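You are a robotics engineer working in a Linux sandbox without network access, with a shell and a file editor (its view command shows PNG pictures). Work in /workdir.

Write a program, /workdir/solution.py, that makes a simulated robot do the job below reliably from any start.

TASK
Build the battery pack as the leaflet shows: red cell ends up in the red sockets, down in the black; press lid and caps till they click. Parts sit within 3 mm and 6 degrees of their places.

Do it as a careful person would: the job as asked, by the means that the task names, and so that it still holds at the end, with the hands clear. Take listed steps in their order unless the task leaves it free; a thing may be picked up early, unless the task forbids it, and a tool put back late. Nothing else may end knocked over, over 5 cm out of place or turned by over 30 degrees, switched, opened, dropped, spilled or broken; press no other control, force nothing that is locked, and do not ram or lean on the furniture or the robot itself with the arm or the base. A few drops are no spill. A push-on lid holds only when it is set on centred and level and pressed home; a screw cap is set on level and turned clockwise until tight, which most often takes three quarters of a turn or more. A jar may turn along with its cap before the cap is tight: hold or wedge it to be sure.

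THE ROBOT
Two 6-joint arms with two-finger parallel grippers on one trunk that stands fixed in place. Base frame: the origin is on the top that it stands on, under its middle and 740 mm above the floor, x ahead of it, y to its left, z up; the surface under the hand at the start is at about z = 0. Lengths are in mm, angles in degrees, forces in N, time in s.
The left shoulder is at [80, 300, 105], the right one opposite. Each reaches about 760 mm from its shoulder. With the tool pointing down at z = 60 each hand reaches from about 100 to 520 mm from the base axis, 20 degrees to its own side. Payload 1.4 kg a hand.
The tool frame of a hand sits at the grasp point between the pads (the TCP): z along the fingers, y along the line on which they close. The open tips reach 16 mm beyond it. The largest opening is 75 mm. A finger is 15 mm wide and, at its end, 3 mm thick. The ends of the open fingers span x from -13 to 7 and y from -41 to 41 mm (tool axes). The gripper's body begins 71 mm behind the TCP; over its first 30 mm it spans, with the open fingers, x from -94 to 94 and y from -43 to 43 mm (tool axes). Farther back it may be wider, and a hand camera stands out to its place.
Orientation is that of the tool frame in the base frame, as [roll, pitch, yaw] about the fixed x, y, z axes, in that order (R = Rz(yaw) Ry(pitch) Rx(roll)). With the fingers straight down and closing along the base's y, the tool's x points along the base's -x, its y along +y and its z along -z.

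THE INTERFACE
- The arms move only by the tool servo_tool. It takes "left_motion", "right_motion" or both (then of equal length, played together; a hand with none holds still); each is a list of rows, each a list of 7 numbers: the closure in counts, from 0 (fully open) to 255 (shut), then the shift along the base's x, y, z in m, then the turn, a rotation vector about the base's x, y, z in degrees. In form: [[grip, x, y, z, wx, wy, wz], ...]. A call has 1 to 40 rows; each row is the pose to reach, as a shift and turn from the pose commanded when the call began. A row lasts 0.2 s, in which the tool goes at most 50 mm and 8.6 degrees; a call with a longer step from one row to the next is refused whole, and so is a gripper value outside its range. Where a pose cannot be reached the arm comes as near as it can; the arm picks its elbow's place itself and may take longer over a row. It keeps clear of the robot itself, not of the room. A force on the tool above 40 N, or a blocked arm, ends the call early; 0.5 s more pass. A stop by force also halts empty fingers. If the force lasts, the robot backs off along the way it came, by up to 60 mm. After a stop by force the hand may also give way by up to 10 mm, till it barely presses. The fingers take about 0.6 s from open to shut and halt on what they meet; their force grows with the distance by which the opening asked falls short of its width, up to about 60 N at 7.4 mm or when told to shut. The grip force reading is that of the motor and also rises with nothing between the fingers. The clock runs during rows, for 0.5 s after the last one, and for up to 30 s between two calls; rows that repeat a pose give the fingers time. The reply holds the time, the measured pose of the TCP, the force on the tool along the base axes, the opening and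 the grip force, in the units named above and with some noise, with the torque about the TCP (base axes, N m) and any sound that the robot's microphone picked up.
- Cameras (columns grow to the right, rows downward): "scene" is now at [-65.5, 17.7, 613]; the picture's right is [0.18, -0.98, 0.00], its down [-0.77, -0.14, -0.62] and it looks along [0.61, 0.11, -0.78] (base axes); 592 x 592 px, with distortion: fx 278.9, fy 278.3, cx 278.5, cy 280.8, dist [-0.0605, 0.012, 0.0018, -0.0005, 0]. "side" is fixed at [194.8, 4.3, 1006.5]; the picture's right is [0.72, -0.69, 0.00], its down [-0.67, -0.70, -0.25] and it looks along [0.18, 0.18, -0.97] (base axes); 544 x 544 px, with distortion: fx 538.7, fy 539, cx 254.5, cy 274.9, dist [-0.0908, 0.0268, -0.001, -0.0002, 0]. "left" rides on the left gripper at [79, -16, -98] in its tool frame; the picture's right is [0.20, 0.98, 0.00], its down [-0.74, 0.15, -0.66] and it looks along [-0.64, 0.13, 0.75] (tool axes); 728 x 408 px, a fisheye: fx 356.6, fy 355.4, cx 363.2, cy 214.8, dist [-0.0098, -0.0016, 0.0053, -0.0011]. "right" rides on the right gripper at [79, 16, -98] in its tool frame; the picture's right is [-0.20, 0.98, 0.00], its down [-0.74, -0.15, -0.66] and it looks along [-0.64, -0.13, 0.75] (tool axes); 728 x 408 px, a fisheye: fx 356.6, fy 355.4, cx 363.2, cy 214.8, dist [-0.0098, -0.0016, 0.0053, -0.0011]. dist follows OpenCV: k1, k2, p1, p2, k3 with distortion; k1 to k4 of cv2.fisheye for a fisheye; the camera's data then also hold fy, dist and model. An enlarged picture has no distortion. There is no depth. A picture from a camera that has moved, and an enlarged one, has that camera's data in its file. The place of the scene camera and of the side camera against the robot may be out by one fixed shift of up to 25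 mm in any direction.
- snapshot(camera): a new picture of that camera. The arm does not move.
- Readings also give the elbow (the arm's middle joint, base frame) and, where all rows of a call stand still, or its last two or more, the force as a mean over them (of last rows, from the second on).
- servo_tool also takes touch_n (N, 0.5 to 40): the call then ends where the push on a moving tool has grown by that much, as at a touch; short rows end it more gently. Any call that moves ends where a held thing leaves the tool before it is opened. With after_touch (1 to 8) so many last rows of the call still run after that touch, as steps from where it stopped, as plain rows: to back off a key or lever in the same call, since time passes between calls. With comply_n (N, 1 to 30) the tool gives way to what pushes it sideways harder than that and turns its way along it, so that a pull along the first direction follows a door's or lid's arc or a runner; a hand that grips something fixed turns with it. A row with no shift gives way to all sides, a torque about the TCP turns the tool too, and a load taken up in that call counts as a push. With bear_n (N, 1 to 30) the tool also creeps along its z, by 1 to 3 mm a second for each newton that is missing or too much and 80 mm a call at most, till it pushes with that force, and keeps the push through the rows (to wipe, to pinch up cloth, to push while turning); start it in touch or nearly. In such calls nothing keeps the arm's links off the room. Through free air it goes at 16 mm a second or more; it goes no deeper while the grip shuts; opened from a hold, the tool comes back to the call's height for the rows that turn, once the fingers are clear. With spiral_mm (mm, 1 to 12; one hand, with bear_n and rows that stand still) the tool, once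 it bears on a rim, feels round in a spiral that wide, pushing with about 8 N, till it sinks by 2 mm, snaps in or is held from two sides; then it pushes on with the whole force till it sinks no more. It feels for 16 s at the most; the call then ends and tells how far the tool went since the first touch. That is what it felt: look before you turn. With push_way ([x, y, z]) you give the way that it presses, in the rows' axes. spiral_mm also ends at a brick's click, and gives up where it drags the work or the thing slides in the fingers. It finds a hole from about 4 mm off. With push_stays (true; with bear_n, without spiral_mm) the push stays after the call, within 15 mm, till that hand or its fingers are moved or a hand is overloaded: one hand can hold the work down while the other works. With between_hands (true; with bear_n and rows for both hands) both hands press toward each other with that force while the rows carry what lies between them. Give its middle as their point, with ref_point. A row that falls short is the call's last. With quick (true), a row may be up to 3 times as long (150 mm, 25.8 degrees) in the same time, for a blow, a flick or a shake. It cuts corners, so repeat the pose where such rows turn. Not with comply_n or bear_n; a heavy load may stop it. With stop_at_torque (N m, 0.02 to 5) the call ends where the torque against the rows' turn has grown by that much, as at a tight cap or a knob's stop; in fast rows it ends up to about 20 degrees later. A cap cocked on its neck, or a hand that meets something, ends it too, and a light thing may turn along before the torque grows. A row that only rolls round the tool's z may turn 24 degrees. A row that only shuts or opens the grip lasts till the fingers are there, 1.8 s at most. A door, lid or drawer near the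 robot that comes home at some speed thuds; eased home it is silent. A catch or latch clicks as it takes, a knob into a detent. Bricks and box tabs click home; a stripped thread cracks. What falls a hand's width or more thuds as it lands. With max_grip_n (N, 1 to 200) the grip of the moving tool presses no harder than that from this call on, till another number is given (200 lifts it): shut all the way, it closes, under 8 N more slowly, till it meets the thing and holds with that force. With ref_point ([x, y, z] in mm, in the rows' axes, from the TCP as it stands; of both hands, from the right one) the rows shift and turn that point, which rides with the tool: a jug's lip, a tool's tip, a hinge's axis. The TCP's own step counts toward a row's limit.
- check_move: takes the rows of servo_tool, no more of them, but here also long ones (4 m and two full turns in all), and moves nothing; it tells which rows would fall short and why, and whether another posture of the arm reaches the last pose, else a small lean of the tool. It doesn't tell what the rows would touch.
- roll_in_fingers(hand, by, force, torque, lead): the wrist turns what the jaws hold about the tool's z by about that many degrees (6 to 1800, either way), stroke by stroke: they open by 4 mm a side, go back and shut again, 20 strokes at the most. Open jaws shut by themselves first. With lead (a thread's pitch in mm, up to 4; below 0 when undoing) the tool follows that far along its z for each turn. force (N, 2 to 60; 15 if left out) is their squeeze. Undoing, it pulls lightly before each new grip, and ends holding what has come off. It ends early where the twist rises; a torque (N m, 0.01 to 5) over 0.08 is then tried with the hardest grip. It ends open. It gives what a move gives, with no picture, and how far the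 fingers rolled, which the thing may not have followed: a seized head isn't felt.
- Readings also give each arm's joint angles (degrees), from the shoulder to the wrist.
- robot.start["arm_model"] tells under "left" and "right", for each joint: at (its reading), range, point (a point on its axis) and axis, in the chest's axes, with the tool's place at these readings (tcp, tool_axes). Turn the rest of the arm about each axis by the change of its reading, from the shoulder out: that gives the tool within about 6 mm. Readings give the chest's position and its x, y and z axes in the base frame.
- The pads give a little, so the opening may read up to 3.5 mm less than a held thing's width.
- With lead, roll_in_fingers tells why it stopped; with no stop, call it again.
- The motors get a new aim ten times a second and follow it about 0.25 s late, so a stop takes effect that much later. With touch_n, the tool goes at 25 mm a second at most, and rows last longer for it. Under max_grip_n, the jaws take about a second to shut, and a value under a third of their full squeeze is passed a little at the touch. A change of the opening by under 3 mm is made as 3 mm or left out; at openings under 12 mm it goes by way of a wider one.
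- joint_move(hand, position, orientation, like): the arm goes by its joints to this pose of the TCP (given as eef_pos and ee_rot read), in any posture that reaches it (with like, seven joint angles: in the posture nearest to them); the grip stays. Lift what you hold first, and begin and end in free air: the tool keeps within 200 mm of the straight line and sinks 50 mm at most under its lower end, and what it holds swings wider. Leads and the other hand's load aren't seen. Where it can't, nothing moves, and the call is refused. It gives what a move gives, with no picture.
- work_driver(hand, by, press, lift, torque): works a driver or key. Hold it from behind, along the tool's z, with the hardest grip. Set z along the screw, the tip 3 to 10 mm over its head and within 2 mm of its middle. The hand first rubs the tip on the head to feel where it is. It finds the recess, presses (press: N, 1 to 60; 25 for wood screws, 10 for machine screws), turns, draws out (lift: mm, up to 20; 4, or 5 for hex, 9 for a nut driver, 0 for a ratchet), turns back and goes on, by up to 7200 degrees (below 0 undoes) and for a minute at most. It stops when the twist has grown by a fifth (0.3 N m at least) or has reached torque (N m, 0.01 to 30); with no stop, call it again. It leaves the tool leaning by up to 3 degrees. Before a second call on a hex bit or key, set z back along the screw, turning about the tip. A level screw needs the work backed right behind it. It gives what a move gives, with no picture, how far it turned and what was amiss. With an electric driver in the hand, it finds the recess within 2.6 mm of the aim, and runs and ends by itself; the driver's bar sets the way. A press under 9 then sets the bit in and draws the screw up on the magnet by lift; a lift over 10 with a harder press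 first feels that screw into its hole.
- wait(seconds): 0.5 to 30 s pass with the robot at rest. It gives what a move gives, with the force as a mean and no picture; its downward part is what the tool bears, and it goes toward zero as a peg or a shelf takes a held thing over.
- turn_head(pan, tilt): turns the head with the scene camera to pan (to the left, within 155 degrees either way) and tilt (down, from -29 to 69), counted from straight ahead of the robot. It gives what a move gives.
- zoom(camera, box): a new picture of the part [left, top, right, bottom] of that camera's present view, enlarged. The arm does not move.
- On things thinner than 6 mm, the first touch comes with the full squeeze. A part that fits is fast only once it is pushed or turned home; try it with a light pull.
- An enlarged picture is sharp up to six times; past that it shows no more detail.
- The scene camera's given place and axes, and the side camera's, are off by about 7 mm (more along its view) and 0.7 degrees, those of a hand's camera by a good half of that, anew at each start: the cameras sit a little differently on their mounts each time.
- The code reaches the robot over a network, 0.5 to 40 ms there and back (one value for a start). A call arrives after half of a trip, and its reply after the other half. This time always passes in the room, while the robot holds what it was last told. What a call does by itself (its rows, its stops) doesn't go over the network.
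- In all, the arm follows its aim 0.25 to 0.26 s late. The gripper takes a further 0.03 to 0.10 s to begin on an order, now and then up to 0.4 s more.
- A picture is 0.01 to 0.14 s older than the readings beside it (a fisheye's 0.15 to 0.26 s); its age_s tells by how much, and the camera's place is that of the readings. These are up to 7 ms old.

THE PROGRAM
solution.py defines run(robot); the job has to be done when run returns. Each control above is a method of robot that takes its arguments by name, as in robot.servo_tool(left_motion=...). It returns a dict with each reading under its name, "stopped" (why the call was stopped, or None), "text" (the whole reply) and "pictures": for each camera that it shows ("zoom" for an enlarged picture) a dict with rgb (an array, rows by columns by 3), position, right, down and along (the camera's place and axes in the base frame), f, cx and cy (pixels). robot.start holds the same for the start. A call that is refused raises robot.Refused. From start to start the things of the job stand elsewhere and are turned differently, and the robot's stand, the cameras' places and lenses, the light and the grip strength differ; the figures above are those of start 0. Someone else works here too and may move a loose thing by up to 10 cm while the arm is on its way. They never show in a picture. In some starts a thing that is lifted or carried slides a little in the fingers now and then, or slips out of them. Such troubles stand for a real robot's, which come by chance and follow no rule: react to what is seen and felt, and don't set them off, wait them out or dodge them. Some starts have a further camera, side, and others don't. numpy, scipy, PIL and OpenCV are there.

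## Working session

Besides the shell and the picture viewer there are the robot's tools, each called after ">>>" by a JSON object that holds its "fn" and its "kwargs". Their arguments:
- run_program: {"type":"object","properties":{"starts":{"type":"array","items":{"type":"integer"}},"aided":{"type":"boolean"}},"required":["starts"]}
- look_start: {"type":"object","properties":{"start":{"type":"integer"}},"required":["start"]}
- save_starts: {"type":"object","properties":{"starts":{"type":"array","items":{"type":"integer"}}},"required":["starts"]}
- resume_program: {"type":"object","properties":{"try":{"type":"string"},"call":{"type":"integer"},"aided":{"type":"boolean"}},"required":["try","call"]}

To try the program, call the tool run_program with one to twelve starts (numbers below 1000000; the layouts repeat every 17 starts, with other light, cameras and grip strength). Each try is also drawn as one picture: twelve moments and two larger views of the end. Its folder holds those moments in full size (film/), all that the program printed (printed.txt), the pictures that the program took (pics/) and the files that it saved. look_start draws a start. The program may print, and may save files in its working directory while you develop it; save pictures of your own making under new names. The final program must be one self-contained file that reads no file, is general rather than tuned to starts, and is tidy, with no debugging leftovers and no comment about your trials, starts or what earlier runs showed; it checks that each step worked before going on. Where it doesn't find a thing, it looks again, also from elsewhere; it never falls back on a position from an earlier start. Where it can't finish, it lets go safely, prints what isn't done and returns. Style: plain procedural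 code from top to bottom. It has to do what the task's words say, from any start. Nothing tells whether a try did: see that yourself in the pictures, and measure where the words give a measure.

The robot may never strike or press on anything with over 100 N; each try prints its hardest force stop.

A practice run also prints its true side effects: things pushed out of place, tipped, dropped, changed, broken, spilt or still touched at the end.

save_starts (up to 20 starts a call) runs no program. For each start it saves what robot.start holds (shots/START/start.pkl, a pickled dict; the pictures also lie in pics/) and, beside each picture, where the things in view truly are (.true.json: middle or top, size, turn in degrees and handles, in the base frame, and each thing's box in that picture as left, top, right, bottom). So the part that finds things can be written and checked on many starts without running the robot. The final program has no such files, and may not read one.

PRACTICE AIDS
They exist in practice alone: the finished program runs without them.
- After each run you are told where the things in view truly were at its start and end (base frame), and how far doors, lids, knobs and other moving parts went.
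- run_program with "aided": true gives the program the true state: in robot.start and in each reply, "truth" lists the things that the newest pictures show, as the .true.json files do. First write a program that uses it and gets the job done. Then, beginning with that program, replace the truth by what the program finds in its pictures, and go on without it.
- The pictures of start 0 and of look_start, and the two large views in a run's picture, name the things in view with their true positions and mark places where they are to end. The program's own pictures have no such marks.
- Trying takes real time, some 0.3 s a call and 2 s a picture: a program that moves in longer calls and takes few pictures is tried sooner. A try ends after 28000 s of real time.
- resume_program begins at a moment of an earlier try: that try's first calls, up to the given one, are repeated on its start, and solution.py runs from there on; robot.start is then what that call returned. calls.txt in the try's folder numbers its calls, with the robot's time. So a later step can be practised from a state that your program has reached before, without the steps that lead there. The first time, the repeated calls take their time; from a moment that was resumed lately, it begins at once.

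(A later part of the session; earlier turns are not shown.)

```bash
cd /workdir/dev; ls; wc -l p*.py; ls /workdir/runs | tail -20
```

```text
__pycache__
build.py
built_027.py
built_032.py
built_033.py
built_041.py
cal17.pkl
crop.py
data
dl.py
ed.py
ev.sh
fails
gs.py
p0_base.py
p1_kin.py
p2_shapes.py
p3_fit.py
p4_belief.py
p5_look.py
p6_find.py
p7_room.py
p8_plan.py
p9_move.py
pA_watch.py
pB_job.py
replay.py
res.sh
show.py
sim.py
t1.py
t10.py
t11.py
t12.py
t13.py
t14.py
t15.py
t16.py
t17.py
t18.py
t19.py
t2.py
t20.py
t21.py
t22.py
t23.py
t24.py
t25.py
t26.py
t27.py
t28.py
t29.py
t3.py
t30.py
t31.py
t32.py
t33.py
t34.py
t35.py
t36.py
t37.py
t38.py
t39.py
t4.py
t40.py
t41.py
t42.py
t43.py
t44.py
t45.py
t46.py
t47.py
t48.py
t49.py
t5.py
t50.py
t51.py
t52.py
t53.py
t54.py
t55.py
t6.py
t7.py
t8.py
t9.py
tr.sh
x0.py
x1.py
x2.py
x3.py
x4.py
x5.py
x6.py
   119 p0_base.py
    72 p1_kin.py
   172 p2_shapes.py
   229 p3_fit.py
   178 p4_belief.py
    68 p5_look.py
   283 p6_find.py
   192 p7_room.py
   418 p8_plan.py
   168 p9_move.py
   355 pA_watch.py
   436 pB_job.py
  2690 total
039_start423
040_start419
041_start505
041_start506
041_start507
041_start508
041_start509
041_start510
041_start511
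041_start512
041_start513
041_start514
041_start515
041_start516
042_start508
043_start508
044_start508
044_start511
044_start514
044_start516
```

View /tmp/b.png

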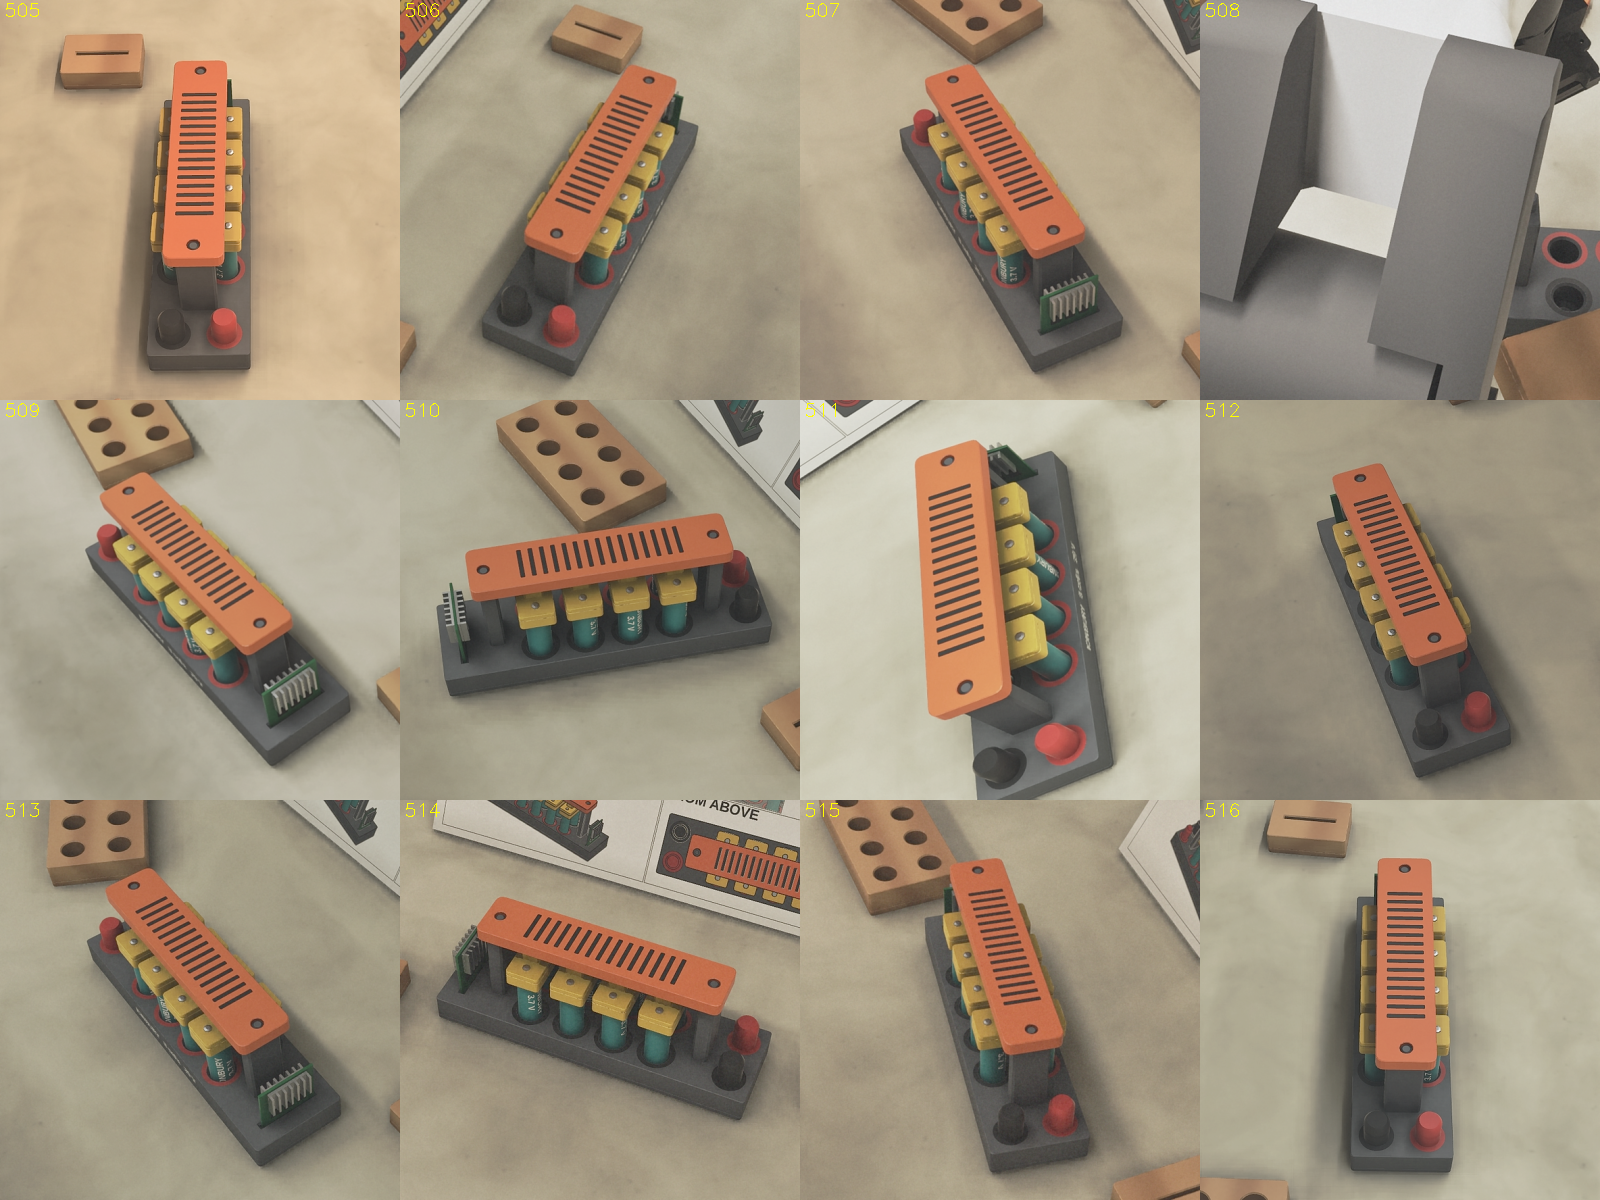

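```bash
cd /workdir/dev; cat p0_base.py p1_kin.py p2_shapes.py
```

```text
import numpy as np
import cv2
from scipy.spatial import ConvexHull
from scipy.spatial.transform import Rotation

EX, EY, EZ = np.eye(3)


# ---------------------------------------------------------------- poses (4 x 4, mm)

def unit(v):
    v = np.asarray(v, float)
    return v / np.maximum(np.linalg.norm(v, axis=-1, keepdims=True), 1e-12)


def pose(R=None, p=(0, 0, 0)):
    T = np.eye(4)
    if R is not None:
        T[:3, :3] = R
    T[:3, 3] = p
    return T


def shift(x, y, z):
    return pose(None, (x, y, z))


def turn(axis, degrees):
    return pose(Rotation.from_rotvec(unit(axis) * np.radians(degrees)).as_matrix())


def flat(x, y, yaw, z=0.0):
    return shift(x, y, z) @ turn(EZ, yaw)


def inv(T):
    return np.linalg.inv(T)


def apply(T, points):
    return np.asarray(points, float) @ T[:3, :3].T + T[:3, 3]


def rotvec(R):
    return Rotation.from_matrix(R[..., :3, :3]).as_rotvec(degrees=True)


def twist(v):
    """Pose from a shift (mm) and a rotation vector (degrees)."""
    return pose(Rotation.from_rotvec(v[3:], degrees=True).as_matrix(), v[:3])


def gap(A, B):
    """Distance and angle between two poses."""
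    return np.linalg.norm(A[:3, 3] - B[:3, 3]), np.linalg.norm(rotvec(A[:3, :3] @ B[:3, :3].T))


def angle(a, b):
    return np.degrees(np.arccos(np.clip(np.sum(unit(a) * unit(b), axis=-1), -1, 1)))


def wrap(a, period=360.0):
    return (a + period / 2) % period - period / 2


def blend(A, B, t):
    R = Rotation.from_rotvec(t * rotvec(B[:3, :3] @ A[:3, :3].T), degrees=True).as_matrix() @ A[:3, :3]
    return pose(R, A[:3, 3] + t * (B[:3, 3] - A[:3, 3]))


# ---------------------------------------------------------------- cameras

def camera_pose(pic):
    U, _, Vt = np.linalg.svd(np.c_[pic["right"], pic["down"], pic["along"]])
    return pose(U @ Vt, pic["position"])


def project(pic, P):
    """Pixels of points that are given in the camera's frame."""
    x, y, z = P[..., 0], P[..., 1], P[..., 2]
    k = pic.get("dist")
    if pic.get("model") == "fisheye":
        r = np.maximum(np.hypot(x, y), 1e-9)
        t = np.minimum(np.arctan2(r, z), 1.6)
        t2 = t * t
        s = t * (1 + t2 * (k[0] + t2 * (k[1] + t2 * (k[2] + t2 * k[3])))) / r
        u, v = x * s, y * s
    else:
        z = np.maximum(z, 1e-3)
        u, v = np.clip(x / z, -50, 50), np.clip(y / z, -50, 50)
        if k is not None:
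            r2 = np.minimum(u * u + v * v, 4.0)
            s = 1 + r2 * (k[0] + r2 * (k[1] + r2 * k[4]))
            u, v = (u * s + 2 * k[2] * u * v + k[3] * (r2 + 2 * u * u),
                    v * s + k[2] * (r2 + 2 * v * v) + 2 * k[3] * u * v)
    return np.stack([pic["f"] * u + pic["cx"], pic.get("fy", pic["f"]) * v + pic["cy"]], -1)


def rays(pic, pixels):
    """Unit directions, in the camera's frame, of the given pixels."""
    pixels = np.asarray(pixels, float).reshape(-1, 1, 2)
    K = np.array([[pic["f"], 0, pic["cx"]], [0, pic.get("fy", pic["f"]), pic["cy"]], [0, 0, 1]])
    if pic.get("model") == "fisheye":
        uv = (pixels[:, 0] - K[:2, 2]) / K[[0, 1], [0, 1]]
        d = np.maximum(np.linalg.norm(uv, axis=1), 1e-9)
        t, k = d.copy(), pic["dist"]
        for _ in range(6):
            t2 = t * t
            t = d / (1 + t2 * (k[0] + t2 * (k[1] + t2 * (k[2] + t2 * k[3]))))
        return np.c_[uv * (np.sin(t) / d)[:, None], np.cos(t)]
    uv = cv2.undistortPoints(pixels, K, np.asarray(pic.get("dist", np.zeros(5)), float))[:, 0]
    return unit(np.c_[uv, np.ones(len(uv))])


def on_level(pic, C, pixels, z):
    """Where pixels of a camera at pose C meet the level z."""
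    d = rays(pic, pixels) @ C[:3, :3].T
    return C[:3, 3] + d * ((z - C[2, 3]) / np.minimum(d[:, 2], -1e-3))[:, None]


# ---------------------------------------------------------------- the arms' kinematics
# Joints as used here: swing, shoulder, elbow, wrist pitch, wrist yaw, roll; alike for both arms.

HANDS = ("left", "right")
FOOT = {"left": np.array([60.0, 300.0, 105.0]), "right": np.array([60.0, -300.0, 105.0])}
SIGN = {"left": -1.0, "right": 1.0}
SHOULDER_OUT, UPPER_ARM, FOREARM, FOREARM_UP, WRIST = 20.0, 264.0, 245.0, 60.0, 73.95
TCP_AT = np.array([44.0, 0.0, 166.3])
STRETCH_MARGIN = 5.0
LIMITS = {"left": np.array([[-173, -88, 2, -88, -88, -118], [148, 118, 175, 88, 88, 118]], float),
          "right": np.array([[-148, -88, 2, -88, -88, -118], [173, 118, 175, 88, 88, 118]], float)}


def pose_of(hand, reading):
    return pose(Rotation.from_euler("xyz", reading[hand + "_ee_rot"], degrees=True).as_matrix(),
                reading[hand + "_eef_pos"])


def spin(axis, degrees):
    a = np.radians(degrees)
    R = np.zeros(np.shape(a) + (3, 3))
    i, j = (axis + 1) % 3, (axis + 2) % 3
    R[..., axis, axis] = 1
    R[..., i, i] = R[..., j, j] = np.cos(a)
    R[..., j, i] = np.sin(a)
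    R[..., i, j] = -R[..., j, i]
    return R


def links(hand, q):
    """Frames of upper arm, forearm, wrist and tool, for one or many postures."""
    q = np.asarray(q, float)
    F = np.zeros(q.shape[:-1] + (4, 4, 4))
    F[..., 3, 3] = 1
    R = spin(2, q[..., 0])
    p = FOOT[hand] + R[..., 0] * SHOULDER_OUT
    for i, step in enumerate(([0, 0, UPPER_ARM], [-FOREARM_UP, 0, FOREARM], [0, 0, WRIST])):
        R = R @ spin(1, q[..., i + 1])
        F[..., i, :3, :3], F[..., i, :3, 3] = R, p
        p = p + R @ np.array(step, float)
    R = R @ spin(0, q[..., 4]) @ spin(2, q[..., 5])
    F[..., 3, :3, :3], F[..., 3, :3, 3] = R, p + R @ TCP_AT
    return F


def forward(hand, q):
    return links(hand, q)[..., 3, :, :]


def backward(hand, T, offsets=np.zeros(6)):
    """Postures for one or many tool poses, and the degrees left to the nearest limit (below 0: out of reach)."""
    R = T[..., :3, :3]
    w = T[..., :3, 3] - R @ TCP_AT - FOOT[hand]
    swing = np.degrees(np.arctan2(w[..., 1], w[..., 0]))
    M = spin(2, -swing) @ R
    yaw = np.degrees(np.arcsin(np.clip(-M[..., 1, 2], -1, 1)))
    roll = np.degrees(np.arctan2(M[..., 1, 0], M[..., 1, 1]))
    pitch = np.arctan2(M[..., 0, 2], M[..., 2, 2])
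    x = np.hypot(w[..., 0], w[..., 1]) - SHOULDER_OUT - WRIST * np.sin(pitch)
    z = w[..., 2] - WRIST * np.cos(pitch)
    fore = np.hypot(FOREARM, FOREARM_UP)
    c = (x * x + z * z - UPPER_ARM ** 2 - fore ** 2) / (2 * UPPER_ARM * fore)
    bend = np.arccos(np.clip(c, -1, 1))
    shoulder = np.degrees(np.arctan2(x, z) - np.arctan2(fore * np.sin(bend), UPPER_ARM + fore * np.cos(bend)))
    elbow = np.degrees(bend + np.arctan2(FOREARM_UP, FOREARM))
    q = np.stack([swing, shoulder, elbow, wrap(np.degrees(pitch) - shoulder - elbow), yaw, roll], -1) - offsets
    room = np.minimum(q - LIMITS[hand][0], LIMITS[hand][1] - q).min(-1)
    slack = (UPPER_ARM + fore) * (1 - np.cos(np.maximum(bend - np.radians(max(offsets[2], 0)), 0) / 2))
    room = np.minimum(room, np.where(c > 1, -10 - 100 * (c - 1), (slack - STRETCH_MARGIN) / 2))
    return q, np.minimum(room, (np.hypot(w[..., 0], w[..., 1]) - 30) / 4)


# ---------------------------------------------------------------- shapes: lists of painted convex solids

PAINTS = ("table", "grey", "black", "red", "teal", "yellow", "orange", "green", "silver", "gold", "wood",
          "grip", "white", "ink", "any")
PAINT = {name: i for i, name in enumerate(PAINTS)}


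def solid(paint, points, mark=False):
    """A convex solid with its faces and with points along its edges. A mark is a print or a hole, for the eye only."""
    points = np.asarray(points, float)
    hull = ConvexHull(points)
    faces = hull.equations
    edges = []
    for i, corners in enumerate(hull.simplices):
        for k, j in enumerate(hull.neighbors[i]):
            a, b = points[np.delete(corners, k)]
            length = np.linalg.norm(b - a)
            if j > i and faces[i, :3] @ faces[j, :3] < 0.9995 and length > 0.4:
                n = max(1, int(length / 1.2))
                edges += [np.r_[a + (b - a) * (m + 0.5) / n, (b - a) / length, faces[i, :3], faces[j, :3]]
                          for m in range(n)]
    middle = (points.min(0) + points.max(0)) / 2
    faces = faces[np.unique(faces.round(4), axis=0, return_index=True)[1]]
    return dict(paint=PAINT[paint], mark=mark, points=points[hull.vertices], edges=np.array(edges), faces=faces,
                middle=middle, radius=np.linalg.norm(points - middle, axis=1).max())


def circle(x, y, r, n=24):
    a = np.arange(n) * 2 * np.pi / n
    return np.c_[np.cos(a), np.sin(a)] * r * (1 + np.pi ** 2 / 3 / n ** 2) + [x, y]


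def oblong(x, y, length, width, r=0.0):
    a = np.radians([0, 45, 90])
    arc = np.c_[length / 2 - r + r * np.cos(a), width / 2 - r + r * np.sin(a)]
    return np.unique(np.vstack([arc * [i, j] for i in (1, -1) for j in (1, -1)]), axis=0) + [x, y]


def at_height(outline, z):
    return np.c_[outline, np.full(len(outline), float(z))]


def prism(paint, outline, low, high, frame=np.eye(4), mark=False):
    return solid(paint, apply(frame, np.vstack([at_height(outline, low), at_height(outline, high)])), mark)


def mark(paint, outline, z, frame=np.eye(4)):
    s = prism(paint, outline, z - 0.01, z + 0.01, frame, True)
    s["edges"] = s["edges"][(apply(inv(frame), s["edges"][:, :3])[:, 2] - z) * np.sign(z) > 0]
    return s


def lathe(paint, profile, x=0.0, y=0.0):
    return solid(paint, np.vstack([at_height(circle(x, y, r), z) for r, z in profile]))


def box(paint, x, y, z, r=0.0):
    return prism(paint, oblong(np.mean(x), np.mean(y), x[1] - x[0], y[1] - y[0], r), *z)


def rod(paint, a, b, r):
    axis = unit(np.subtract(b, a))
    x = unit(np.cross(axis, [0.3, 0.5, 0.8]))
    return prism(paint, circle(0, 0, r, 12), 0, np.linalg.norm(np.subtract(b, a)), pose(np.c_[x, np.cross(axis, x), axis], a))


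def shape(solids):
    points = np.vstack([s["points"] for s in solids])
    middle = (points.min(0) + points.max(0)) / 2
    return dict(solids=solids, edges=np.vstack([s["edges"] for s in solids]), middle=middle, points=points,
                radius=np.linalg.norm(points - middle, axis=1).max())


DECK, POST_TOP, PEG_X, SLOT_X, TERMINAL_X, ROW_Y = 25.0, 85.6, 82.0, 108.0, -107.0, 18.0
COLUMNS = (-51.0, -17.0, 17.0, 51.0)
RACK_HOLES = [(x, y) for x in (-54.0, -18.0, 18.0, 54.0) for y in (-20.0, 20.0)]


def holder_shape():
    s = [prism("grey", oblong(0, 0, 247.8, 71.8, 3), 3, DECK), mark("black", oblong(SLOT_X, 0, 5, 47.5), DECK + 0.02)]
    for x in COLUMNS:
        s += [mark("red", circle(x, -ROW_Y, 14.5), DECK + 0.02), mark("black", circle(x, -ROW_Y, 10.75), DECK + 0.05),
              mark("black", circle(x, ROW_Y, 14.5), DECK + 0.02)]
    for side, paint in ((-1, "red"), (1, "black")):
        s += [mark(paint, circle(TERMINAL_X, side * ROW_Y, 12.5), DECK + 0.02),
              prism("any", circle(TERMINAL_X, side * ROW_Y, 4, 12), DECK, DECK + 9.6),
              prism("grey", oblong(side * PEG_X, 0, 12, 26, 2), DECK, POST_TOP),
              prism("grey", circle(side * PEG_X, 0, 4, 12), POST_TOP, 93.9)]
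    return shape(s)


def cell_shape():
    """Origin in the middle, z toward the red end."""
    return shape([lathe("teal", [(8.2, -32.5), (9, -31.7), (9, 22.5)]), lathe("red", [(9, 22.5), (9, 31.7), (8.2, 32.5)]),
                  mark("silver", circle(0, 0, 3.2), 32.52), mark("silver", circle(0, 0, 7), -32.52)])


def bridge_shape():
    screws = [prism("any", circle(0, y, 2.7, 8), 12, 13.5, mark=True) for y in (-22, 22)]
    return shape([prism("yellow", oblong(0, 0, 26, 62, 3), 0, 12), prism("yellow", oblong(0, 0, 14, 30, 2), 12, 22)] + screws)


def board_shape():
    """Origin in the middle of the contact edge, z toward the heat sink, x across its thickness."""
    face = pose(np.c_[EY, EZ, EX])
    s = [prism("green", oblong(0, 28, 44, 56, 2), -1.2, 1.2, face)]
    s += [prism("silver", oblong(5.05 * y, 44.5, 1.8, 20.4), -7, 7, face) for y in range(-3, 4)]
    for side in (-1, 1):
        s += [mark("gold", oblong(0, 6.5, 35.2, 9), side * 1.23, face)]
        s += [prism("black", oblong(y, 26.8, 8, 7.4), side * 1.2, side * 2, face, True) for y in (-11, 0, 11)]
    return shape(s)


def lid_shape():
    s = [prism("orange", oblong(0, 0, 186, 40, 5), 0, 10)]
    s += [mark("any", oblong(x, 0, 3.4, 25.6), z) for x in range(-56, 57, 8) for z in (-0.02, 10.02)]
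    s += [mark("black", circle(x, 0, 4.5), z) for x in (-PEG_X, PEG_X) for z in (-0.02, 10.02)]
    return shape(s)


def cap_shape(paint):
    """Origin in the middle, z toward the closed end."""
    return shape([lathe(paint, [(9, -11), (9, 8), (7, 11)]), mark("any", circle(0, 0, 4.5), -11.02)])


def leaflet_shape():
    """Origin under the middle of its lower edge, x out of its printed face. The wall is behind it."""
    face = shift(0, 0, 6) @ turn(EY, -30) @ pose(np.c_[EY, EZ, EX])
    s = [prism("white", oblong(0, 148.5, 420, 297), -3, 1, face),
         solid("any", [[x, y, z] for y in (-150, 150) for x, z in ((-10, 0), (-190, 0), (-125, 200))]),
         mark("black", oblong(100, 48, 181, 54), 1.06, face), mark("orange", oblong(101, 48, 134, 29), 1.09, face),
         mark("any", oblong(101, 48, 100, 46), 1.075, face), mark("any", oblong(-100, 281, 206, 22), 1.03, face)]
    for u, v in ((-150, 212), (-52, 212), (48, 212), (147, 212), (-165, 122), (-52, 124), (70, 120), (-100, 46)):
        s += [mark("any", oblong(u, v + 4, 94, 56, 20), 1.03, face), mark("ink", oblong(u, v - 2, 52, 18), 1.06, face)]
    return shape(s)


SHAPES = dict(
    leaflet=leaflet_shape(), holder=holder_shape(), cell=cell_shape(), bridge=bridge_shape(), board=board_shape(),
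    lid=lid_shape(), red_cap=cap_shape("red"), black_cap=cap_shape("black"),
    stand=shape([prism("wood", oblong(0, 0, 50, 70, 2), 0, 20), mark("black", oblong(0, 0, 3.8, 46.7), 20.02)]),
    rack=shape([prism("wood", oblong(0, 0, 152, 84, 4), 0, 22)] + [mark("any", circle(x, y, 10), 22.02) for x, y in RACK_HOLES]))
FINGER = ((16, -6.2, 3.17), (-10.4, -29.7, 7.67), (-53.8, -68.5, 25.4), (-71, -95, 25.4))  # z, x of the heel, y of the back


def fingers_shape(opening):
    """In the tool frame."""
    s = []
    for side in (-1, 1):
        rings = [[[x, side * (opening / 2 + y), z] for x in (heel, 6.5) for y in (0.09 + 0.048 * (16 - z), outer)]
                 for z, heel, outer in FINGER]
        s += [solid("grip", a + b) for a, b in zip(rings, rings[1:])]
    return shape(s + [box("any", (-96, 8), (-max(opening / 2 + 27, 45), max(opening / 2 + 27, 45)), (-95, -64))])


def link_shapes(hand):
    """Upper arm, forearm, wrist and the gripper without its fingers."""
    y = 17 * SIGN[hand]
    return [shape([rod("any", (0, -46, 0), (0, 46, 0), 36), box("any", (-28, 28), (-32, 32), (20, 290), 8)]),
            shape([box("any", (-90, 32), (-50, 50), (-32, 70), 8), box("any", (-88, -32), (-32, 32), (60, 220), 8),
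                   rod("any", (-60, -45, 245), (-60, 45, 245), 33)]),
            shape([box("any", (-92, 34), (-32, 32), (20, 106), 8)]),
            shape([rod("any", (-44, 0, -150), (-44, 0, -95), 32), box("any", (-98, -70), (-22, 22), (-126, -95)),
                   box("any", (84, 102), (y - 14, y + 14), (-124, -102)), rod("any", (-18, 0, -126), (85, y, -115), 7)])]


LINKS = {hand: link_shapes(hand) for hand in HANDS}
STANDS = shape([rod("any", (0, 0, 0), (0, 0, 12), 58), box("any", (-32, 32), (-32, 32), (0, 60)),
                rod("any", (0, 0, 30), (-130, 0, 560), 18)]
               + [box("any", (24, 96), (y - 101, y + 101), (0, 20)) for y in (-300, 300)]
               + [rod("any", (60, y, 0), (60, y, 75), 40) for y in (-300, 300)])
```

```bash
cd /workdir/dev; cat pA_watch.py
```

```text
# ---------------------------------------------------------------- taking pictures and keeping track of things

MOVED, SLID = variances(8, 8, 0, 0, 0, 8), variances([2.5] * 3, [4] * 3)
SLIPPED = variances(2.5, 0.4, 2.5, 0.8, 4, 0.8)  # along the pads
BENCH = np.array([4.9, 0.06, 0.24, 0.6, 0.12, 0.14])
WHITES = dict(scene=[], left=[], right=[])
MEMORY = {}
NEAR_VIEW, FAR_VIEW = np.array([0.0, -5, 95, 80, 0, 0]), np.array([0.0, 25, 62, 75, 0, 0])


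def bench_colour(pic):
    """The commonest colour where a picture should show the bench top."""
    C, (h, w) = eye_of(pic), pic["rgb"].shape[:2]
    px = np.mgrid[8:w:14, 8:h:14].reshape(2, -1).T
    px = px[in_picture(pic, px)]
    d = rays(pic, px) @ C[:3, :3].T
    depth, paint = cast(whole_scene(), C[:3, 3], d)[:2]
    ground = C[:3, 3] + d * depth[:, None]
    c = tints(cv2.blur(pic["rgb"], (3, 3))[px[:, 1], px[:, 0]])
    near = np.linalg.norm(ground[:, :2] - [330, 0], axis=1) < 600
    weight = (paint == PAINT["table"]) * near * (1 + 9 * BARE[bench_cells(ground)])
    weight = (weight + 0.02) * (np.exp(-0.5 * np.sum(((c - BENCH[:3]) / BENCH[3:]) ** 2, 1)) + 1e-9)
    close = np.exp(-0.5 * np.sum(((c[:, None] - c[::3]) / [0.12, 0.025, 0.035]) ** 2, -1)) * weight[:, None]
    best = close[:, close.sum(0).argmax()]
    return best @ c / best.sum()


def picture(camera, box=None):
    if box is None:
        pic = call("snapshot", camera=camera)["pictures"][camera]
    else:
        pic = call("zoom", camera=camera, box=[int(v) for v in box])["pictures"]["zoom"]
    pic = dict(pic, camera=camera, step=4 if camera in HANDS else 2 if box is None else 3)
    if camera in HANDS:
        note_pose(camera, camera_pose(pic) @ inv(ARMS[camera]["mount"]))
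    if box is None:
        WHITES[camera].append(bench_colour(pic))
        MEMORY[camera] = dict(pic)
    develop(pic, np.median(WHITES[camera], 0))
    trace("picture", camera, box, pic["white"], pic=pic)
    return pic


def forget(thing):
    """Drops a thing from what is believed. What sits on the holder is kept aside till that is found again."""
    trace("forget", thing["name"], place_of(thing)[:3, 3])
    ASIDE.extend(t for t in THINGS if t["on"] == thing["name"] and t["seat"])
    THINGS[:] = [t for t in THINGS if t is not thing and t["on"] != thing["name"]]
    if thing["kind"] == "holder":
        SKINS["holder"] = skin_of("holder")


def dismiss(thing):
    """Forgets a thing that may only have seemed to be there. It takes a clear view to find it there again."""
    GHOSTS.append((thing["kind"], place_of(thing)[:3, 3]))
    NOW["wary"] = True
    forget(thing)


def check_ends(pic, thing, T):
    """Weighs which end of a cap is the open one, from the side by its outline and from an end by the dark of its bore.
    Turns it if need be."""
    scene, C, number = whole_scene(), eye_of(pic), number_of(thing)
    eye = apply(inv(T), C[:3, 3])
    if np.linalg.norm(eye) > pic["f"] / 1.2:
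        return
    facing, snug, bore = unit(eye)[2], [0.0, 0.0], 0.0

    def on_end(x, y, r):
        return apply(T, at_height(circle(x, y, r), 11 * np.sign(facing)))

    def brightness(x, y, r):
        return sample(pic["colours"], project(pic, apply(inv(C), on_end(x, y, r))))[:, 0]

    for i, R in enumerate((UP, OVER) if abs(facing) < 0.7 else ()):
        scene[number] = (SHAPES[thing["kind"]], T @ R)
        seen = fit(pic, C, scene, [number], T @ R, variances([1.5] * 3, 4, 4, 0), search=False)
        outline = seen and seen["edges"]["outside"] == PAINT["table"]
        if seen is None or outline.sum() < 15:
            return
        snug[i] = np.mean((seen["found"] * np.exp(-(seen["left"] / 0.5) ** 2))[outline])
    if abs(facing) > 0.4 and np.all(cast(scene, C[:3, 3], unit(on_end(0, 0, 5.8) - C[:3, 3]))[2] == number):
        dark = max(np.percentile(brightness(x, y, 5.8), 25) - np.median(brightness(x, y, 2))
                   for x in (-1.2, 0, 1.2) for y in (-1.2, 0, 1.2))
        bore = np.sign(facing) * np.clip(3 * (dark - 0.1), -0.25, 0.45)
    thing["sense"] = 0.7 * thing["sense"] + snug[0] - snug[1] - bore
    trace("  capsense", thing["name"], round(snug[0] - snug[1] - bore, 2), round(thing["sense"], 2))
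    if thing["sense"] < 0:
        thing.update(T=thing["T"] @ OVER, sense=-thing["sense"])


def check_slots(pic, lid):
    """The lid's slots are all alike and may have been matched one off: tries it a slot farther either way."""
    poses, shares = [lid["T"] @ shift(x, 0, 0) for x in (0, -8, 8)], [0.03, 0, 0]
    for i, T in enumerate(poses):
        lid["T"] = T
        seen = examine(pic, lid)
        shares[i] += seen["share"] if seen and abs(seen["twist"][0]) < 2 else 0
    trace("  slots", np.round(shares, 2))
    lid["T"] = poses[np.argmax(shares)]


def examine_widely(pic, thing, seen, least):
    """Fits a thing once more as if it had been moved, and gives the better fit.
    The belief stays loose only if that is the new one, which takes at least such a share of its edges."""
    before = BELIEF["cov"].copy()
    loosen(thing, MOVED if thing["on"] is None else SLIPPED if thing["on"] in HANDS else SLID)
    again = examine(pic, thing)
    trace("  again", thing["name"], round(seen["share"], 2), round(seen["surprise"]), again and (round(again["share"], 2), again["twist"]))
    if again and again["share"] > max(least, seen["share"] + (0.15 if seen["surprise"] <= 20 else -0.05)):
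        return again
    BELIEF["cov"] = before
    return seen


def sight(pic, thing):
    """Corrects the belief by a thing in a picture. True if it is there, False if it isn't, None if the picture can't tell."""
    seen = examine(pic, thing)
    if seen is None or seen["count"] < 15:
        return None
    spread, loose, held = seen["spread"], thing["on"] is None, thing["on"] in HANDS
    movable = thing["on"] == pic["camera"] if held else thing["failures"] or not (thing["seat"] and thing["sure"])
    dim = held and thing["kind"] == "black_cap"  # hard to tell from the fingers and the holder
    if movable and (seen["share"] < 0.55 or seen["surprise"] > 20):
        seen = examine_widely(pic, thing, seen, 0.75 if dim else 0.5)
    elif held and not movable and seen["count"] > 60 and (seen["share"] < 0.7 or seen["surprise"] > 20):
        seen = examine_widely(pic, thing, seen, 0.8)
    trace("  sight", thing["name"], "share %.2f count %d surprise %.0f spread %.1f" % (seen["share"], seen["count"], seen["surprise"], spread), seen["twist"])
    if seen["share"] < (0.6 if dim else 0.3 if seen["count"] > 200 and seen["surprise"] < 10 else 0.4):
        thing["missed"] += loose and seen["share"] < 0.15 and seen["count"] > 60
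        judged = spread < 8 and not (held and seen["share"] > 0.25)
        return False if thing["missed"] > 3 or (judged and absent(pic, thing)) else None
    if seen["surprise"] > 20 and not movable:
        thing["sure"] &= not (thing["seat"] and seen["share"] > 0.7 and seen["count"] > 60)
        return None
    if seen["surprise"] > 60 and loose and thing["kind"] not in FIXTURES:  # it doesn't rest the way it was thought to
        return False
    absorb(seen)
    thing.update(missed=0, sure=thing["sure"] or bool(seen["share"] > 0.7 and seen["count"] > 25 and not thing["seat"]))
    if thing["kind"] in CAPS and loose:
        check_ends(pic, thing, seen["T"])
    if thing["kind"] == "lid" and not thing["seat"]:
        check_slots(pic, thing)
    return True


def review(pic, wanted=(), most=6):
    """Fits the wanted things and the largest others that a picture shows. What is plainly gone from the bench is forgotten,
    and what seems gone from its seat is put in doubt."""
    view, ranked = inv(eye_of(pic)), []
    for thing in THINGS:
        P = apply(view @ place_of(thing), SKINS[thing["kind"]]["points"][:40])
        shown = (P[:, 2] > 0) & in_picture(pic, project(pic, P))
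        size = np.mean(shown * SHAPES[thing["kind"]]["radius"] * pic["f"] / np.linalg.norm(P, axis=1))
        if thing["name"] in wanted or (size > 14 and shown.mean() > 0.25 and thing["kind"] != "leaflet"
                                       and not (thing["seat"] and thing["kind"] == "cell")):
            ranked.append((size, thing))
    verdicts = {}
    for _, thing in sorted(ranked, key=lambda entry: -entry[0]):
        if thing["name"] in wanted or not thing["sure"] or sum(v is not None for v in verdicts.values()) < most:
            verdicts[thing["name"]] = sight(pic, thing)
    for name, verdict in list(verdicts.items())[:-1]:
        if verdict is False or (verdict is None and name in wanted):
            verdicts[name] = sight(pic, named(name))
    for thing in [named(name) for name, verdict in verdicts.items() if verdict is False]:
        thing["sure"] = thing["on"] in HANDS
        if thing["on"] is None:
            forget(thing)
    return verdicts


def absent(pic, thing):
    """Whether the picture shows, where the thing's colours should be, those of what is behind it."""
    scene, C, number = whole_scene(), eye_of(pic), number_of(thing)
    P = apply(place_of(thing), SKINS[thing["kind"]]["points"])
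    px, d = project(pic, apply(inv(C), P)), unit(P - C[:3, 3])
    _, paint, body, _ = cast(scene, C[:3, 3], d)
    k = (body == number) & (paint != PAINT["any"]) & in_picture(pic, px)
    if k.mean() < 0.3:
        return False
    colours, behind = sample(pic["colours"], px[k]), cast(scene[:number] + scene[number + 1:], C[:3, 3], d[k])[1]
    own = np.mean(likeness(colours, paint[k]) > 0.1)
    other = np.mean((likeness(colours, behind) > 0.1) & (behind != PAINT["any"]))
    trace("  absent?", thing["name"], round(own, 2), round(other, 2))
    return own < 0.4 and other > own + 0.2


def look(hand, *names):
    """Takes a picture with a hand's camera. Tells what it shows of the named things."""
    pic = picture(hand)
    fingers = examine(pic, hand)
    trace("  fingers", fingers and ("share %.2f count %d surprise %.0f" % (fingers["share"], fingers["count"], fingers["surprise"]), fingers["twist"]))
    if fingers and fingers["share"] > 0.4 and jaws_of(hand) > 3 and not held_by(hand):
        absorb(fingers)
    verdicts = review(pic, names)
    find_in(pic, list(KIT)[1:])
    find_in(pic, list(KIT)[1:], 0.45, 0.5)
    trace("looked", view=pic)
    return verdicts


def came_along(hand, thing, base):
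    """Whether the hand's camera shows that what a thing stood in has risen with it."""
    pic, scene, number, found = picture(hand), whole_scene(), number_of(base), [(0.45, 0.0)]
    hole = np.r_[place_of(thing)[:2, 3], 20]
    for rise in (0, 11, 22):
        scene[number] = (SHAPES[base["kind"]], shift(0, 0, rise) @ place_of(base))
        seen = fit(pic, eye_of(pic), scene, [number], shift(*hole + rise * EZ), variances([3] * 3, [3] * 3))
        if seen and seen["count"] > 30:
            found.append((seen["share"], apply(seen["move"], hole + rise * EZ)[2] - hole[2]))
    trace("came along?", base["name"], np.round(found[1:], 2).tolist(), thing["name"], state=True)
    return max(found)[1] > 9


def look_from_head(point, radius, *names):
    """Takes an enlarged picture of what is round a point with the head's camera."""
    for turned in (False, True):
        wide = MEMORY.get("scene") or picture("scene")
        P = apply(inv(eye_of(wide)), point)
        px, half = project(wide, P), np.clip(1.15 * radius * wide["f"] / np.linalg.norm(P), 50, 130)
        if turned or (P[2] > 0 and in_picture(wide, px, half)):
            break
        way = point - eye_of(wide)[:3, 3]
        turn_head(np.degrees(np.arctan2(point[1], point[0] + 100)), np.clip(90 - angle(way, -EZ), 30, 68))
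    px = np.clip(px, half, np.array(wide["rgb"].shape[1::-1]) - half)
    pic = picture("scene", np.r_[px - half, px + half])
    verdicts = review(pic, names, 4)
    trace("looked", view=pic)
    return verdicts


def inspect(thing):
    """Takes a hand's camera to where it has a free view of a thing. Tells what that shows of it, or else the head's camera."""
    name, verdict = thing["name"], None
    hand, posture = plan_look(thing) or (None, None)
    if hand and travel(hand, posture):
        verdict = look(hand, name)[name]
    if verdict is None and named(name) is thing:
        verdict = look_from_head(place_of(thing)[:3, 3], 60, name)[name]
    trace("inspected", name, hand, verdict, state=True)
    return verdict


def make_sure(thing):
    """Settles a doubt about a thing: it is kept if it is seen, or if it is seated and nothing speaks against it."""
    verdict = inspect(thing)
    if thing["on"] and not named(thing["on"]):  # what it sits on is gone, and has to be found first
        return
    thing["sure"] = bool(verdict or thing["clicked"] or (verdict is None and thing["seat"]))
    if not thing["sure"]:
        dismiss(thing)
    elif verdict and thing["seat"] and thing["kind"] != "cell" and not thing["clicked"] and misfit(thing, seat_of(thing)) > 1.2:
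        thing["seat"] = None
        hand_over(thing, None)


def check_step(step):
    """Looks over the things of a step that is done. Those that the head's camera can't make out are put in doubt."""
    things = [thing for thing in THINGS if any(thing["seat"] == seat["name"] for seat in step)]
    for hand in HANDS:
        park(hand)
    verdicts = look_from_head(place_of(named("holder"))[:3, 3] + 40 * EZ, 130, "holder", *[thing["name"] for thing in things])
    for thing in things:
        thing["sure"] = bool(verdicts[thing["name"]])
    trace("checked", verdicts)


def turn_head(pan, tilt):
    if np.abs(np.subtract(NOW["head pan, tilt"], (pan, tilt))).max() > 2:
        call("turn_head", pan=float(np.clip(pan, -150, 150)), tilt=float(tilt))
        MEMORY.pop("scene", None)


def zoom_boxes(pic, votes):
    """Parts of a wide picture that together show all on the bench that may be a lacking thing."""
    paints = [PAINT[MAIN_PAINT[kind]] for kind in list(KIT)[1:] if lacking(kind) > 0]
    odd = (votes["votes"][..., paints].max(-1, initial=0) > 0.3).ravel()
    ground = on_level(pic, eye_of(pic), votes["px"], 10)
    odd &= within_work(ground) & (bench_room(ground) > 0)
    px, distance = votes["px"][odd], np.linalg.norm(ground[odd] - eye_of(pic)[:3, 3], axis=1)
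    boxes, size = [], np.array(pic["rgb"].shape[1::-1])
    while len(px) > 1 and len(boxes) < 14:
        half = np.clip(150 * pic["f"] / distance, 50, 75)
        near = np.abs(px[::3, None] - px).max(-1) < 0.65 * half[::3, None]
        best = near.sum(1).argmax()
        if near[best].sum() < 2:
            break
        h = half[::3][best]
        middle = np.clip((px[near[best]].min(0) + px[near[best]].max(0)) / 2, h, size - h)
        boxes.append(np.r_[middle - h, middle + h])
        px, distance = px[~near[best]], distance[~near[best]]
    return boxes


def scan():
    """Looks over what the head now faces: first the whole, then enlarged parts."""
    wide = picture("scene")
    review(wide, most=30)
    find_in(wide, ["leaflet"], 0.25)
    note_bare(votes_of(wide))
    find_in(wide, ["holder", "rack", "lid", "stand"])
    near = []
    for box in zoom_boxes(wide, votes_of(wide)):
        if any(lacking(kind) for kind in list(KIT)[1:]):
            near.append(picture("scene", box))
            review(near[-1], most=30)
            find_in(near[-1], list(KIT)[1:])
    for pic in near:
        find_in(pic, list(KIT)[1:], 0.25, 0.5)
        trace("looked", view=pic)
    trace("looked", view=wide)


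def peek(hand, posture, swings):
    """Looks with a hand's camera from high over the bench, at the first of the swings at which there is room."""
    for swing in swings:
        q = posture + [swing, 0, 0, 0, 0, 0]
        if clearance(hand, q[None], loaded_balls(hand, 75), obstacles(hand))[0][0] > 45 and travel(hand, q):
            return look(hand)


def get_bearings():
    """Each hand looks at the work from two sides, which shows where that hand truly is."""
    for hand in HANDS:
        way = np.mean([thing["T"][:3, 3] for thing in THINGS if thing["on"] is None], 0) - FOOT[hand]
        for posture, aside in ((NEAR_VIEW, -12), (FAR_VIEW + [0, 0, 0, 0, 12, 30], 12)):
            peek(hand, posture, np.degrees(np.arctan2(way[1], way[0])) + aside + np.array([0, 15, -15, 30, -30, 45, -45]))


def all_found():
    return not any(lacking(kind) for kind in KIT)


def scan_round():
    """Looks for all that is lacking with the head, also to both sides."""
    for hand in HANDS:
        park(hand)
    pan, tilt = ROBOT["head"]
    for turned in (0, 45, -45):
        if not turned or not all_found():
            turn_head(pan + turned, tilt)
            scan()
    trace("survey", {kind: lacking(kind) for kind in KIT if lacking(kind)}, state=True)


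def peek_round():
    """Looks for all that is lacking with the hands, all round each arm's foot."""
    for posture in (NEAR_VIEW, FAR_VIEW):
        for hand in sorted(HANDS, key=lambda hand: np.linalg.norm(np.mean([t["T"][:3, 3] for t in THINGS], 0) - FOOT[hand])):
            for swing in (75, 40, 5, -30, -65):
                if not all_found():
                    peek(hand, posture, -SIGN[hand] * swing + np.array([0, 10, -10]))
    trace("peeked", {kind: lacking(kind) for kind in KIT if lacking(kind)}, state=True)
```

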